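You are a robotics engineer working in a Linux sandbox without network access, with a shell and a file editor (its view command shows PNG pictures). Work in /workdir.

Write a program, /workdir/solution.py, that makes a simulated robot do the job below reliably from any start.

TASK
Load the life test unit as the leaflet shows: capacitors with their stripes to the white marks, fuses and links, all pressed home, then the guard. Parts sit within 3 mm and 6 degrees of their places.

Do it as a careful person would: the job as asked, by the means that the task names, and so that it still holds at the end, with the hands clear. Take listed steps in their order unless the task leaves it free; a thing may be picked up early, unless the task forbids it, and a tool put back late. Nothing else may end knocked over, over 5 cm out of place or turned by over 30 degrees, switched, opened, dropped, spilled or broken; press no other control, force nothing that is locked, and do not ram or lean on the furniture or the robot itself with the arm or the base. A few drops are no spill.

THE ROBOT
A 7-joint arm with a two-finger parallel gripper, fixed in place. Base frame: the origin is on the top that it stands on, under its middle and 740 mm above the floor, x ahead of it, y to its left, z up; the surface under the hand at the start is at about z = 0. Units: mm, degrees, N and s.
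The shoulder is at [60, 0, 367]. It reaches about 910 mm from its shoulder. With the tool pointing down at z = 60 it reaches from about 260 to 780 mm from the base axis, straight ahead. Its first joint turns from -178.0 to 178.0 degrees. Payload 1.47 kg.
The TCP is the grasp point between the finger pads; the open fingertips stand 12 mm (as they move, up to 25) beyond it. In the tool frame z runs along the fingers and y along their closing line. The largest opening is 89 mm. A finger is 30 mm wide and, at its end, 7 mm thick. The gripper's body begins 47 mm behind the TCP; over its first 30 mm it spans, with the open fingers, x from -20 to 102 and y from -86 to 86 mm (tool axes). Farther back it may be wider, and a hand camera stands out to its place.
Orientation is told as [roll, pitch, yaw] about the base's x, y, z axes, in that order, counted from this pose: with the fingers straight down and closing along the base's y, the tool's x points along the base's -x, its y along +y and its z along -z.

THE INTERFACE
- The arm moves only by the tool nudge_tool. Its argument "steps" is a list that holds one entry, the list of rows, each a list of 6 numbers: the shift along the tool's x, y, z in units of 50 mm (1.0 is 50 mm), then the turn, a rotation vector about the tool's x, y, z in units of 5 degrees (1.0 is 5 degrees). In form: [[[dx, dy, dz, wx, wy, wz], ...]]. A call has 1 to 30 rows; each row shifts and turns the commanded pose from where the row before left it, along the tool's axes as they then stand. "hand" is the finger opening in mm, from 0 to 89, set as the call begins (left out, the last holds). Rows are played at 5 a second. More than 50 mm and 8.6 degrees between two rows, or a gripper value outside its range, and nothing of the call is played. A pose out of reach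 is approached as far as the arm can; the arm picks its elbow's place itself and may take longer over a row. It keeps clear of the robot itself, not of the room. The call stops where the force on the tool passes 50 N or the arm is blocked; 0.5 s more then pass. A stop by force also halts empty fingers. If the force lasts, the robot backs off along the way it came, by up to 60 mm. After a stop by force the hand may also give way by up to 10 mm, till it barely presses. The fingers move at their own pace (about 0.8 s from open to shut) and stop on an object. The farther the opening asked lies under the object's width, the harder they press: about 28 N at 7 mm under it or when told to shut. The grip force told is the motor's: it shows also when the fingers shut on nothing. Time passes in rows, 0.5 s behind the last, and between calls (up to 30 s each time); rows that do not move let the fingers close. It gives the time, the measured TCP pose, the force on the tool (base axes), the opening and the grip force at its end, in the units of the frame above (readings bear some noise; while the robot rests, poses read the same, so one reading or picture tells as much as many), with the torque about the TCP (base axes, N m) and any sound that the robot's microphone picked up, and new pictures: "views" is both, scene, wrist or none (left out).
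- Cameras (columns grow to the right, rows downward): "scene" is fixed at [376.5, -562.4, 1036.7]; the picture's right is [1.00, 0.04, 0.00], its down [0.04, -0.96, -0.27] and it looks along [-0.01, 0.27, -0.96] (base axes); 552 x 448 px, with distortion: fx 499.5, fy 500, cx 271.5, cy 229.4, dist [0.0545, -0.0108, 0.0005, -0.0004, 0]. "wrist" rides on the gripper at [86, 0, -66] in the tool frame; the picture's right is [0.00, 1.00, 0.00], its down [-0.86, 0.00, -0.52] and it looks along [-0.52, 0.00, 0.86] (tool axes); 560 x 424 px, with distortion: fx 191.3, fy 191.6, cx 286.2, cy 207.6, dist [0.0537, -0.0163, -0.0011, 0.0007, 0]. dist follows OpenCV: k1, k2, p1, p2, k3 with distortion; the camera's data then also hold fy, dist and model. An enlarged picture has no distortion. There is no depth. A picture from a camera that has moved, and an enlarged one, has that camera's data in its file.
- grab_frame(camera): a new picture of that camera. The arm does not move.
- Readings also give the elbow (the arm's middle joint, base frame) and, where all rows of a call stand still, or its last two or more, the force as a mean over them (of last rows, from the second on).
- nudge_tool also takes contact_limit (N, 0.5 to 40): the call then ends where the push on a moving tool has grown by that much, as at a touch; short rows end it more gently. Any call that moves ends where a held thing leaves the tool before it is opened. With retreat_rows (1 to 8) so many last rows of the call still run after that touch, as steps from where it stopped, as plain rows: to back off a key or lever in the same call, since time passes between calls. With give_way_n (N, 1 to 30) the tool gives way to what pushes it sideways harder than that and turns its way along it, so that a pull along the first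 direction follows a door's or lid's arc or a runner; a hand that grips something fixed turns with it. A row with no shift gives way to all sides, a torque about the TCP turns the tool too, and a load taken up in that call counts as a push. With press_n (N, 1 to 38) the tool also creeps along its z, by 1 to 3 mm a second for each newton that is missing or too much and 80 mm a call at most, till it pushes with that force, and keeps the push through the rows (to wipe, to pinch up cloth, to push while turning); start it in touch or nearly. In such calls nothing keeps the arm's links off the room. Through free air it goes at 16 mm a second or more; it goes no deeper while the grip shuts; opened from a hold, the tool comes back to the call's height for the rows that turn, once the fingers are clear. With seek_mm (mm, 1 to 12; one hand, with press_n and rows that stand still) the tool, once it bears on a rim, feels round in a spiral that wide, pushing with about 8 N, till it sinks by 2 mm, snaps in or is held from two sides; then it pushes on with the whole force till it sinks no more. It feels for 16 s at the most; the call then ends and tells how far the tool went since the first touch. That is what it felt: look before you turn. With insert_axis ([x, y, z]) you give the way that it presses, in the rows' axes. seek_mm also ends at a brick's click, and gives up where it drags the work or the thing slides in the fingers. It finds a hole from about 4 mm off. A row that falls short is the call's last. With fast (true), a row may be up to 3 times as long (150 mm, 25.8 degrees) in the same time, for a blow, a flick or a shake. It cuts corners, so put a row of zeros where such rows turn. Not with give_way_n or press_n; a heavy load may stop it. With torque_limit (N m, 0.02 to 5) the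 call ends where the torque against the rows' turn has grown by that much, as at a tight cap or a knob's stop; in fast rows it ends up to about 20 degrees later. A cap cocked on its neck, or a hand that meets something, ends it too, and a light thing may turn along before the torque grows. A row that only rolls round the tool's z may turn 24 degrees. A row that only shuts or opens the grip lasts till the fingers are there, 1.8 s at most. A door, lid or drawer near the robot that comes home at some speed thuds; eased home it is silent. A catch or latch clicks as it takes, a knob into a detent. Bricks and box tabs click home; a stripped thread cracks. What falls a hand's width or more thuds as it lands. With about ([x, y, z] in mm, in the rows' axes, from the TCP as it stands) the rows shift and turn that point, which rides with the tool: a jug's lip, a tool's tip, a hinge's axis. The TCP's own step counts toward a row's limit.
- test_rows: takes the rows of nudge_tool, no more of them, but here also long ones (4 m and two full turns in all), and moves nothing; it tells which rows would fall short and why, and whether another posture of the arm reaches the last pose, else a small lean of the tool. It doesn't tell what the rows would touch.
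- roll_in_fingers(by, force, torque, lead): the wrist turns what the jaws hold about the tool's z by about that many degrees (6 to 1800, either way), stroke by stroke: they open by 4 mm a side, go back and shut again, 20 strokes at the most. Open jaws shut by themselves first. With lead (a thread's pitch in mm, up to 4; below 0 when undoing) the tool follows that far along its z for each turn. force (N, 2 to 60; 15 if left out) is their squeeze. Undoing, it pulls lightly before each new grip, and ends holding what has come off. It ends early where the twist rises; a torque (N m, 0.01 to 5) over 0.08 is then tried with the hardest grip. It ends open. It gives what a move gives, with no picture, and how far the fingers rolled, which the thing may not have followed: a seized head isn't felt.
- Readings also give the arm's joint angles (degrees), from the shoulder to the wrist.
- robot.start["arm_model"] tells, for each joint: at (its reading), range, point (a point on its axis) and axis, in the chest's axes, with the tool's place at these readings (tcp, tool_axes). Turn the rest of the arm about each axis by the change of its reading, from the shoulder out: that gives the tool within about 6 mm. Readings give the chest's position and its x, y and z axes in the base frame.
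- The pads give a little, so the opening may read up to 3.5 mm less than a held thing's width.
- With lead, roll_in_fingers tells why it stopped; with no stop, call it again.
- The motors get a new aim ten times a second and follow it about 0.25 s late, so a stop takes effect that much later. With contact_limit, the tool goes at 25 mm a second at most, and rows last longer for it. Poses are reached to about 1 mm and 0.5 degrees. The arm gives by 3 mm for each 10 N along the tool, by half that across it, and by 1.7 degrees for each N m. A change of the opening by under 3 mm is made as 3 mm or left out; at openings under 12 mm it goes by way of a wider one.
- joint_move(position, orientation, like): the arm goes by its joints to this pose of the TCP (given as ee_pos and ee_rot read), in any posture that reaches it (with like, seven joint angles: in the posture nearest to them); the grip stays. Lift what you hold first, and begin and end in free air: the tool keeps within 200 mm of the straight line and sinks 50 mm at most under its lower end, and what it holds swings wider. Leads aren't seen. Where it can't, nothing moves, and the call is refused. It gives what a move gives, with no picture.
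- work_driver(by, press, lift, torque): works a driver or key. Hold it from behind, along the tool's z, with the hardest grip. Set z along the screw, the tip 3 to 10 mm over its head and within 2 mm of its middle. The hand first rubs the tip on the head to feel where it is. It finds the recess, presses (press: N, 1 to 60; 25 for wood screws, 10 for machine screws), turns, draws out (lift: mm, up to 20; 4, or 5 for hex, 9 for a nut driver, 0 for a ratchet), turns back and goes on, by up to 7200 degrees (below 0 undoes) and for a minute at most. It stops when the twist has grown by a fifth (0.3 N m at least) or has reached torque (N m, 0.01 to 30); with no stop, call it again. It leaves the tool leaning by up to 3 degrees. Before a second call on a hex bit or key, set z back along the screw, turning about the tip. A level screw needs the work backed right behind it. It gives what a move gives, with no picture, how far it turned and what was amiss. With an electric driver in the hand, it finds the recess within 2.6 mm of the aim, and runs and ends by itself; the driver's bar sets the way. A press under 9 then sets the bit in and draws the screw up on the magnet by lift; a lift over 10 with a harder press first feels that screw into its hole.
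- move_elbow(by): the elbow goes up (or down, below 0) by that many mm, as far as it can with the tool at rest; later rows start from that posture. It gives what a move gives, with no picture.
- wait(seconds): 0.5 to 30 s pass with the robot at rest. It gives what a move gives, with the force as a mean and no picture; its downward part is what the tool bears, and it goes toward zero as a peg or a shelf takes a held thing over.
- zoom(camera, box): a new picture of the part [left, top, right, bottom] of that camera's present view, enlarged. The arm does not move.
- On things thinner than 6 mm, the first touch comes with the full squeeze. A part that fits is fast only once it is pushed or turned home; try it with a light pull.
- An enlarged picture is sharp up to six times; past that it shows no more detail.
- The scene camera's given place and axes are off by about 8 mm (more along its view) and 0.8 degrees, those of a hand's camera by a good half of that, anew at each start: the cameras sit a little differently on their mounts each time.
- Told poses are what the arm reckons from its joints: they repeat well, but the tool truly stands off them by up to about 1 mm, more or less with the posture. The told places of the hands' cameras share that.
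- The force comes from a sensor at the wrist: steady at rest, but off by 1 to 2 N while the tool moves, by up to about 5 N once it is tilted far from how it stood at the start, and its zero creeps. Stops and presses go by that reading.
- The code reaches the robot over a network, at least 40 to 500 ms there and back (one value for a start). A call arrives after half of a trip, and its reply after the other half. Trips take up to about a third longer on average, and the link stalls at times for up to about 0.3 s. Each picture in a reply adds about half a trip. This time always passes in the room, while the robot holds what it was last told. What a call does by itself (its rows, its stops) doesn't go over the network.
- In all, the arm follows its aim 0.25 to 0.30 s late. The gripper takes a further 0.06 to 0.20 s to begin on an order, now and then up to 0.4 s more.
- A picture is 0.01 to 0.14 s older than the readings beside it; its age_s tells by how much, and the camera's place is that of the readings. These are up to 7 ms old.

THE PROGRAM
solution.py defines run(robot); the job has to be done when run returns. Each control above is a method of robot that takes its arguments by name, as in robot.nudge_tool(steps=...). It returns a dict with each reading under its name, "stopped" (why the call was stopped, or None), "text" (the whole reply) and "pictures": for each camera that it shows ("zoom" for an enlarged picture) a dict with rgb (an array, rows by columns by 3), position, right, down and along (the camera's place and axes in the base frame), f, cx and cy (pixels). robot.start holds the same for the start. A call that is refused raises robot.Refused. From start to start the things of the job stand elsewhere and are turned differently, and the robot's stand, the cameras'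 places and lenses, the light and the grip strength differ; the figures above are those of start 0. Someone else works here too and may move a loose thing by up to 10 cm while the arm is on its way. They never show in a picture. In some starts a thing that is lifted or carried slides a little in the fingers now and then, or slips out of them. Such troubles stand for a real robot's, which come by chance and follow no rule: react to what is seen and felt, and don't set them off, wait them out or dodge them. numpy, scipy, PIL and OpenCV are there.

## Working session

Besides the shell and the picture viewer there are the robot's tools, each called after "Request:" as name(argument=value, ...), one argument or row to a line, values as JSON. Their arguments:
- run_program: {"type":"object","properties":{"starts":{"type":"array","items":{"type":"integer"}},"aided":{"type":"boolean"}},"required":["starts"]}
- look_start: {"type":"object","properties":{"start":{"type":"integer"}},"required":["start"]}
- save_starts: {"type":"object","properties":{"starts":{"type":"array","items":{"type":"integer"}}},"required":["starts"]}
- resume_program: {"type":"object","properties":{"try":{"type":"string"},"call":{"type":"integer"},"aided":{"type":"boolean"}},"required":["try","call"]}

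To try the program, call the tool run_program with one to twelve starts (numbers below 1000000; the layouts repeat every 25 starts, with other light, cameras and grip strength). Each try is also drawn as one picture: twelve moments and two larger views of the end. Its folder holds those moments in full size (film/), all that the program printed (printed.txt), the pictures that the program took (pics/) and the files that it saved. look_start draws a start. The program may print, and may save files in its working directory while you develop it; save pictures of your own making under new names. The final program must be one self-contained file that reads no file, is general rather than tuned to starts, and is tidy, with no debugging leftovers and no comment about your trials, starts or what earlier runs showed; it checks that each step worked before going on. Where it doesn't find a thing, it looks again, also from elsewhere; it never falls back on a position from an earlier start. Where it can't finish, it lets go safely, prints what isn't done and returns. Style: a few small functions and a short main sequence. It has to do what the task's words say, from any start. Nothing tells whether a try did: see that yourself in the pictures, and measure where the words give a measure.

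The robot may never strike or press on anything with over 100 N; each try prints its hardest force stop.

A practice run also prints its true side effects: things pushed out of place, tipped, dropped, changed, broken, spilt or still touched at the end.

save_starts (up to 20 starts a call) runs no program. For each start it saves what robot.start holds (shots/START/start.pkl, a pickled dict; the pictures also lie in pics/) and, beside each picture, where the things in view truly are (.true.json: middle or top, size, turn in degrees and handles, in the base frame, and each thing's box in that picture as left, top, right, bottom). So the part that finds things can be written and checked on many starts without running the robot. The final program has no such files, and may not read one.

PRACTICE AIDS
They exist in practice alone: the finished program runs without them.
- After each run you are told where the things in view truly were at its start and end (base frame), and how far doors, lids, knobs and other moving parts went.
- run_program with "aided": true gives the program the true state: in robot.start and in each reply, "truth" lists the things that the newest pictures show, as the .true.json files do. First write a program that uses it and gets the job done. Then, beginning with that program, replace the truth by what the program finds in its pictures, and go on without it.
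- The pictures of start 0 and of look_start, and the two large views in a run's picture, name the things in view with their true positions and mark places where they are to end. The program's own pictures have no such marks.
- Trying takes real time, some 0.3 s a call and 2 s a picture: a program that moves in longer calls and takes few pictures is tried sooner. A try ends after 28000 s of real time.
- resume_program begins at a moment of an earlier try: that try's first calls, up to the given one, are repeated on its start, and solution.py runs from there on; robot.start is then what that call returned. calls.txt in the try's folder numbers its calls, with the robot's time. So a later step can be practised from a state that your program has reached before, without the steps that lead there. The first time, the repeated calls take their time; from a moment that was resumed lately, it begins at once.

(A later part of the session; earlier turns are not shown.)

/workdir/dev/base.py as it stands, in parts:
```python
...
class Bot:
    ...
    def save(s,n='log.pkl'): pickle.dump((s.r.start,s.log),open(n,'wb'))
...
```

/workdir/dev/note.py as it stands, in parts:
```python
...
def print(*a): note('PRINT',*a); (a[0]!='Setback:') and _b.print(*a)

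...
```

View /workdir/runs/038_start216/film.png

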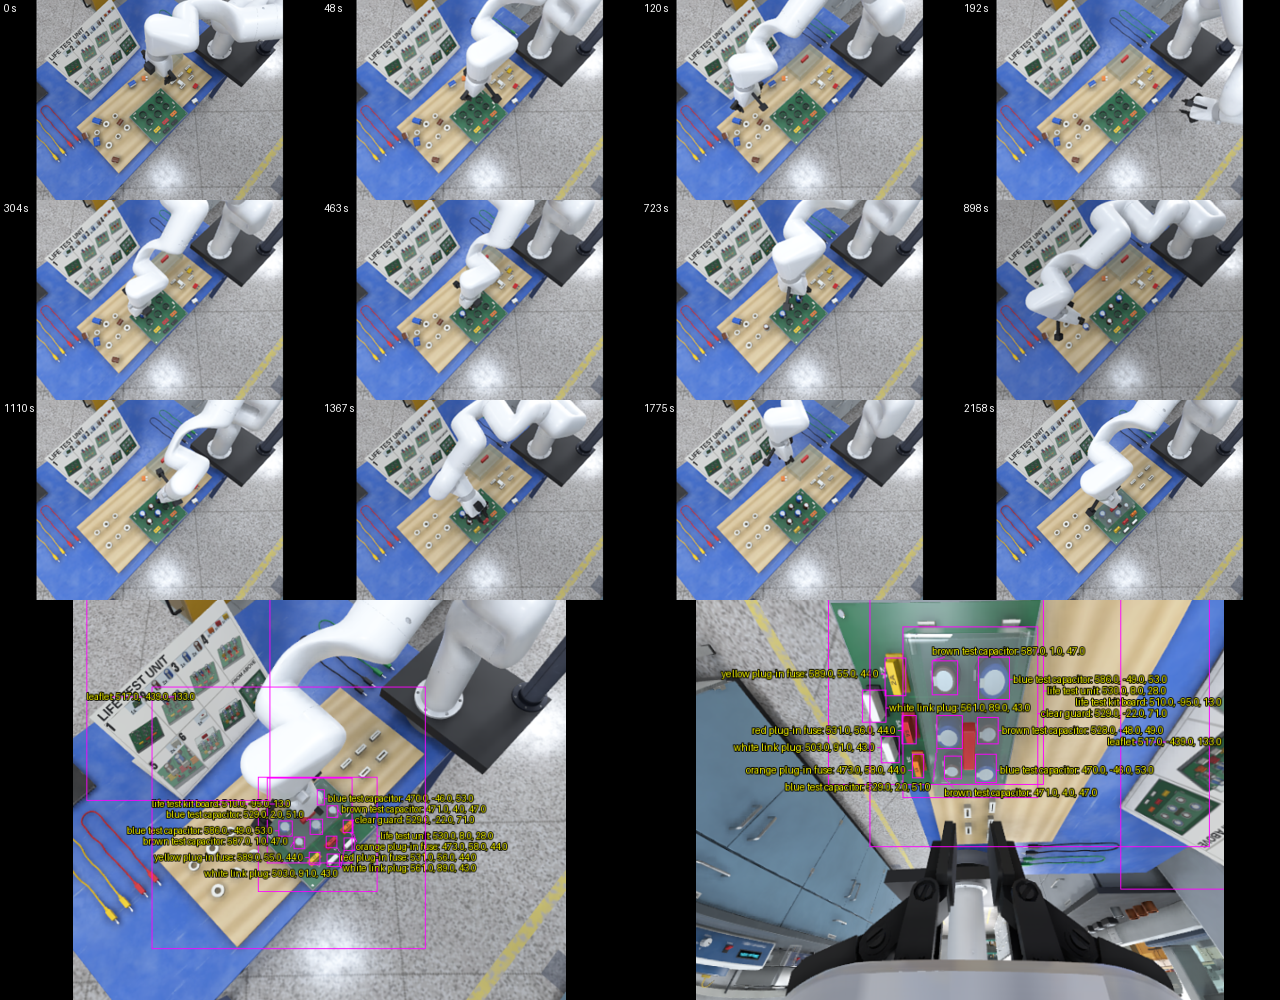

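```bash
cd /workdir; cat > /tmp/chk.py <<'E'
import numpy as np
D={
212:"384 -310 30 138|363 -333 72 -42|380 -315 53 138|423 -354 49 138|304 -313 53 138|337 -276 49 138|390 -391 53 138|347 -352 49 138|460 -314 47 -42|417 -275 47 138|373 -236 47 -42|461 -269 47 -42|418 -230 47 -42",
213:"393 -301 30 -45|414 -278 72 -45|473 -302 53 -45|438 -337 49 -45|391 -220 53 -45|356 -255 49 -45|397 -296 53 -45|432 -261 49 -45|318 -294 47 135|359 -335 47 -45|400 -376 47 135|355 -379 47 135|314 -338 47 135",
214:"513 96 30 84|482 99 72 84|507 97 53 84|458 102 49 84|452 44 53 84|502 39 49 84|463 160 53 84|513 155 49 84|555 34 47 -96|561 92 47 84|567 149 47 -96|598 117 47 -96|592 59 47 -96",
215:"480 26 30 -99|510 22 72 -99|486 25 53 -99|535 17 49 -99|545 74 53 -99|476 -32 49 -99|525 -40 53 -99|495 82 49 -99|442 91 47 81|432 34 47 -99|423 -23 47 81|394 11 47 81|404 68 47 81",
216:"530 8 28 178|529 -22 71 178|529 2 51 178|471 4 47 178|586 -49 53 178|528 -48 49 178|470 -46 53 178|587 1 47 178|589 55 44 -2|531 56 44 178|473 58 44 -2|561 89 43 -2|503 91 43 -2",
217:"490 65 30 0|490 96 72 -180|432 121 53 0|490 121 49 0|548 121 53 0|432 71 49 0|490 71 53 0|548 71 49 0|432 17 47 180|490 17 47 0|548 17 47 180|461 -17 47 180|520 -17 47 180",
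218:"490 65 30 0|490 97 72 0|490 71 53 0|490 121 49 0|548 121 53 0|432 71 49 0|432 121 53 0|548 71 49 0|432 17 47 0|490 17 47 180|548 17 47 180|519 -17 47 180|461 -17 47 180",
219:"477 -287 30 -175|479 -318 72 5|424 -348 53 -175|482 -343 49 -175|477 -293 53 -175|535 -288 49 -175|539 -338 53 -175|419 -298 49 -175|530 -234 47 5|473 -239 47 -175|415 -244 47 5|441 -208 47 5|498 -203 47 5",
220:"393 -301 30 -45|414 -278 72 -45|397 -296 53 -45|438 -337 49 -45|391 -220 53 -45|432 -261 49 -45|473 -302 53 -45|356 -255 49 -45|318 -294 47 135|359 -335 47 135|400 -375 47 135|314 -338 47 135|355 -379 47 135",
221:"491 65 30 0|490 96 72 0|549 121 53 0|491 121 49 0|491 71 53 0|433 71 49 0|433 121 53 0|549 71 49 0|433 17 47 180|491 17 47 180|549 17 47 180|520 -17 47 180|461 -17 47 180",
222:"393 -301 30 -45|414 -278 72 -45|391 -220 53 -45|438 -337 49 -45|397 -296 53 -45|432 -261 49 -45|473 -302 53 -45|356 -255 49 -45|318 -294 47 135|359 -335 47 135|400 -375 47 135|314 -338 47 135|355 -379 47 135",
223:"393 -301 30 -45|415 -278 72 -45|474 -302 53 -45|438 -338 49 -45|391 -220 53 -45|356 -256 49 -45|397 -297 53 -45|432 -261 49 -45|318 -294 47 -45|359 -335 47 -45|400 -376 47 135|356 -379 47 135|314 -338 47 135"}
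B=[(-58,56,53),(58,56,53),(0,6,53)];N=[(0,56,49),(-58,6,49),(58,6,49)];L=[(-29,-82,47),(29,-82,47)]
S=[[(0,31,72)],B,N,B,N,B,N,[(-58,-48,47)],[(0,-48,47)],[(58,-48,47)],L,L]
for s,t in D.items():
    a=np.array([r.split() for r in t.split('|')],float);u=a[0];c,n=np.cos(np.radians(u[3])),np.sin(np.radians(u[3]))
    e=[];used=set()
    for i,(p,o) in enumerate(zip(a[1:],S)):
        q=np.array([[c,n],[-n,c]])@(p[:2]-u[:2]);k=min(o,key=lambda k:np.hypot(*(q-k[:2])));used.add(k)
        m=360 if 1<=i<=6 else 180
        e.append([np.hypot(*(q-k[:2])),p[2]-k[2],(p[3]-u[3]+m/2)%m-m/2,*k[:2]])
    e=np.array(e);A=np.c_[np.ones(12),e[:,3:]];w=np.linalg.lstsq(A,e[:,1],rcond=None)[0]
    print(s,'places',len(used),'side %.1f'%e[:,0].max(),'dz',e[:,1].min(),e[:,1].max(),'off plane %.1f'%abs(A@w-e[:,1]).max(),'plane at middle %.1f (unit %+.0f)'%(w[0],u[2]-30),'turn',abs(e[:,2]).max())
E
python /tmp/chk.py; python - <<'E'
from PIL import Image
ims=[Image.open(f'/workdir/runs/038_start{s}/film.png').crop((690,600,1230,1000)).resize((432,320)) for s in range(212,224)]
W=Image.new('RGB',(432*4,320*3))
for i,m in enumerate(ims): W.paste(m,(432*(i%4),320*(i//4)))
W.save('/workdir/dev/ends038.png')
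E
cmp solution.py runs/038_start223/solution.py && echo identical; grep -n "#" solution.py | grep -v -- "-----"; grep -c "print(" solution.py
```

```text
212 places 12 side 1.2 dz 0.0 0.0 off plane 0.0 plane at middle 0.0 (unit +0) turn 0.0
213 places 12 side 1.4 dz 0.0 0.0 off plane 0.0 plane at middle 0.0 (unit +0) turn 0.0
214 places 12 side 1.1 dz 0.0 0.0 off plane 0.0 plane at middle 0.0 (unit +0) turn 0.0
215 places 12 side 1.2 dz 0.0 0.0 off plane 0.0 plane at middle 0.0 (unit +0) turn 0.0
216 places 12 side 1.3 dz -4.0 0.0 off plane 0.4 plane at middle -1.8 (unit -2) turn 0.0
217 places 12 side 1.0 dz 0.0 0.0 off plane 0.0 plane at middle 0.0 (unit +0) turn 0.0
218 places 12 side 1.0 dz 0.0 0.0 off plane 0.0 plane at middle 0.0 (unit +0) turn 0.0
219 places 12 side 0.8 dz 0.0 0.0 off plane 0.0 plane at middle 0.0 (unit +0) turn 0.0
220 places 12 side 1.4 dz 0.0 0.0 off plane 0.0 plane at middle 0.0 (unit +0) turn 0.0
221 places 12 side 1.0 dz 0.0 0.0 off plane 0.0 plane at middle 0.0 (unit +0) turn 0.0
222 places 12 side 1.4 dz 0.0 0.0 off plane 0.0 plane at middle 0.0 (unit +0) turn 0.0
223 places 12 side 1.1 dz 0.0 0.0 off plane 0.0 plane at middle 0.0 (unit +0) turn 0.0
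identical
26:TROUBLES = (Setback, ArithmeticError, LookupError, ValueError)  # a blank or odd picture can upset the fits, too
27:PATIENCE = 4 * 3600  # seconds after which a step that has failed is not tried again
138:# A part's frame lies in the middle of its body: z up as fitted, x across, the stripe towards -y.
149:# The sockets in the leaflet's order: kind, place on the unit, height of the seat above the table.
838:# Rows of skin: point, normal times area, material. Rows of edges: point, length along it, the two normals.
1935:    with suppress(Setback):  # a guard that has fallen on the unit may hide it
3
```

View /workdir/dev/ends038.png

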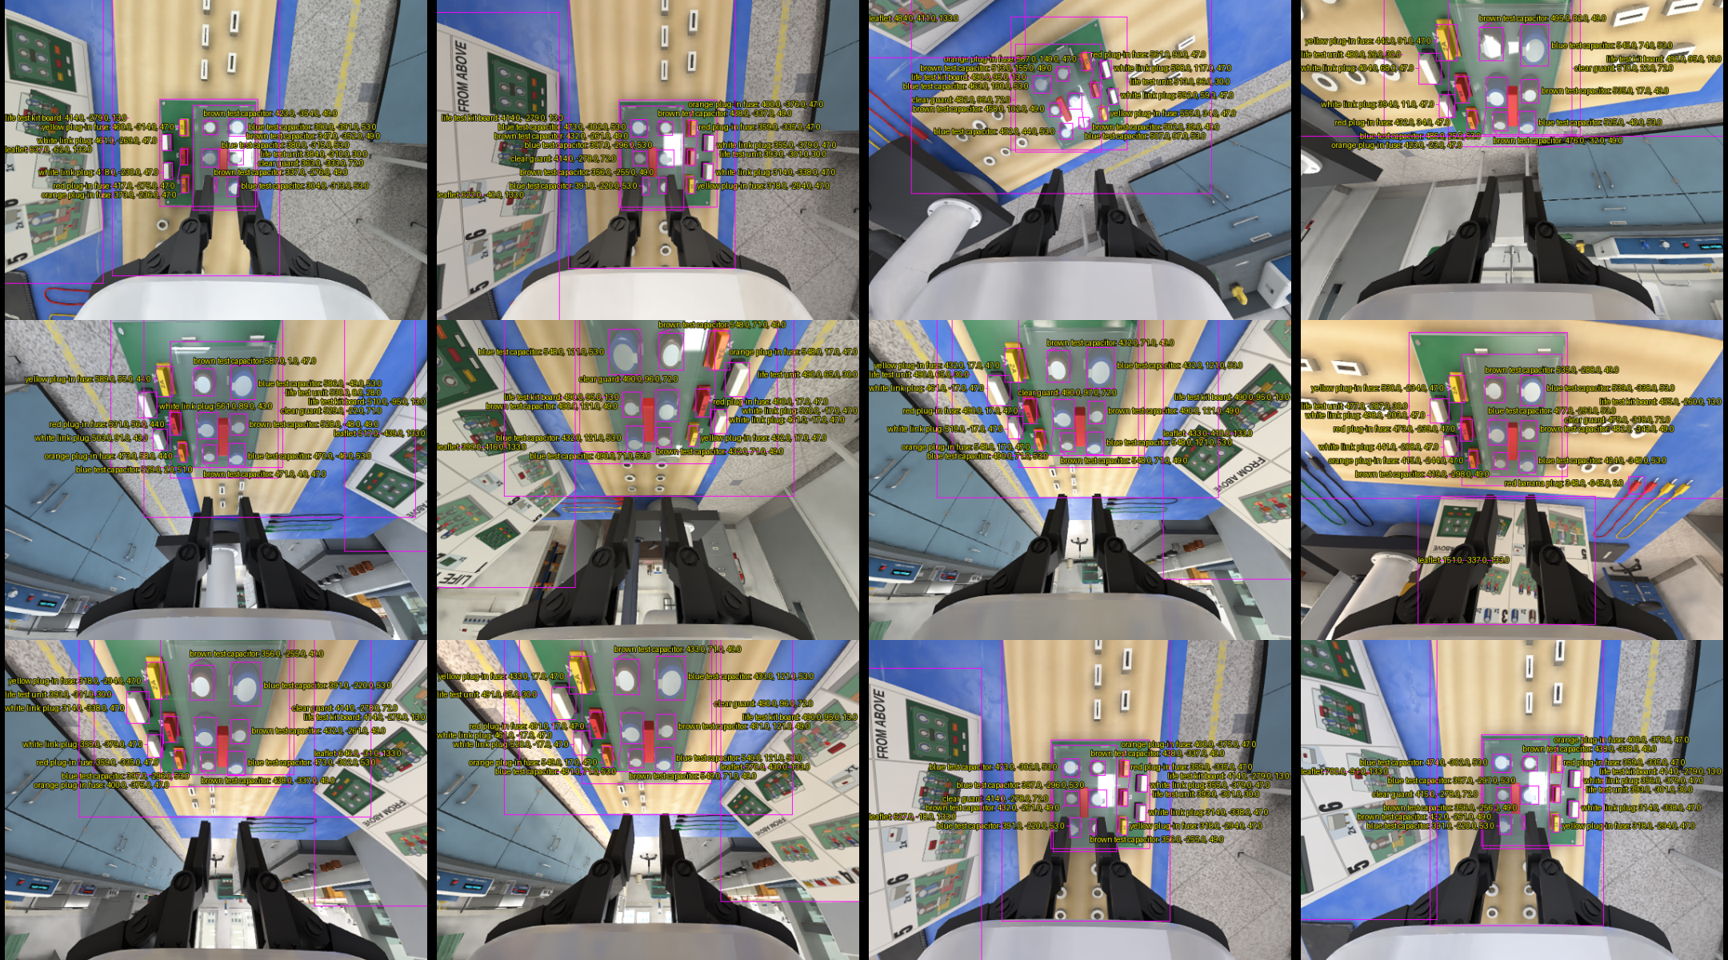

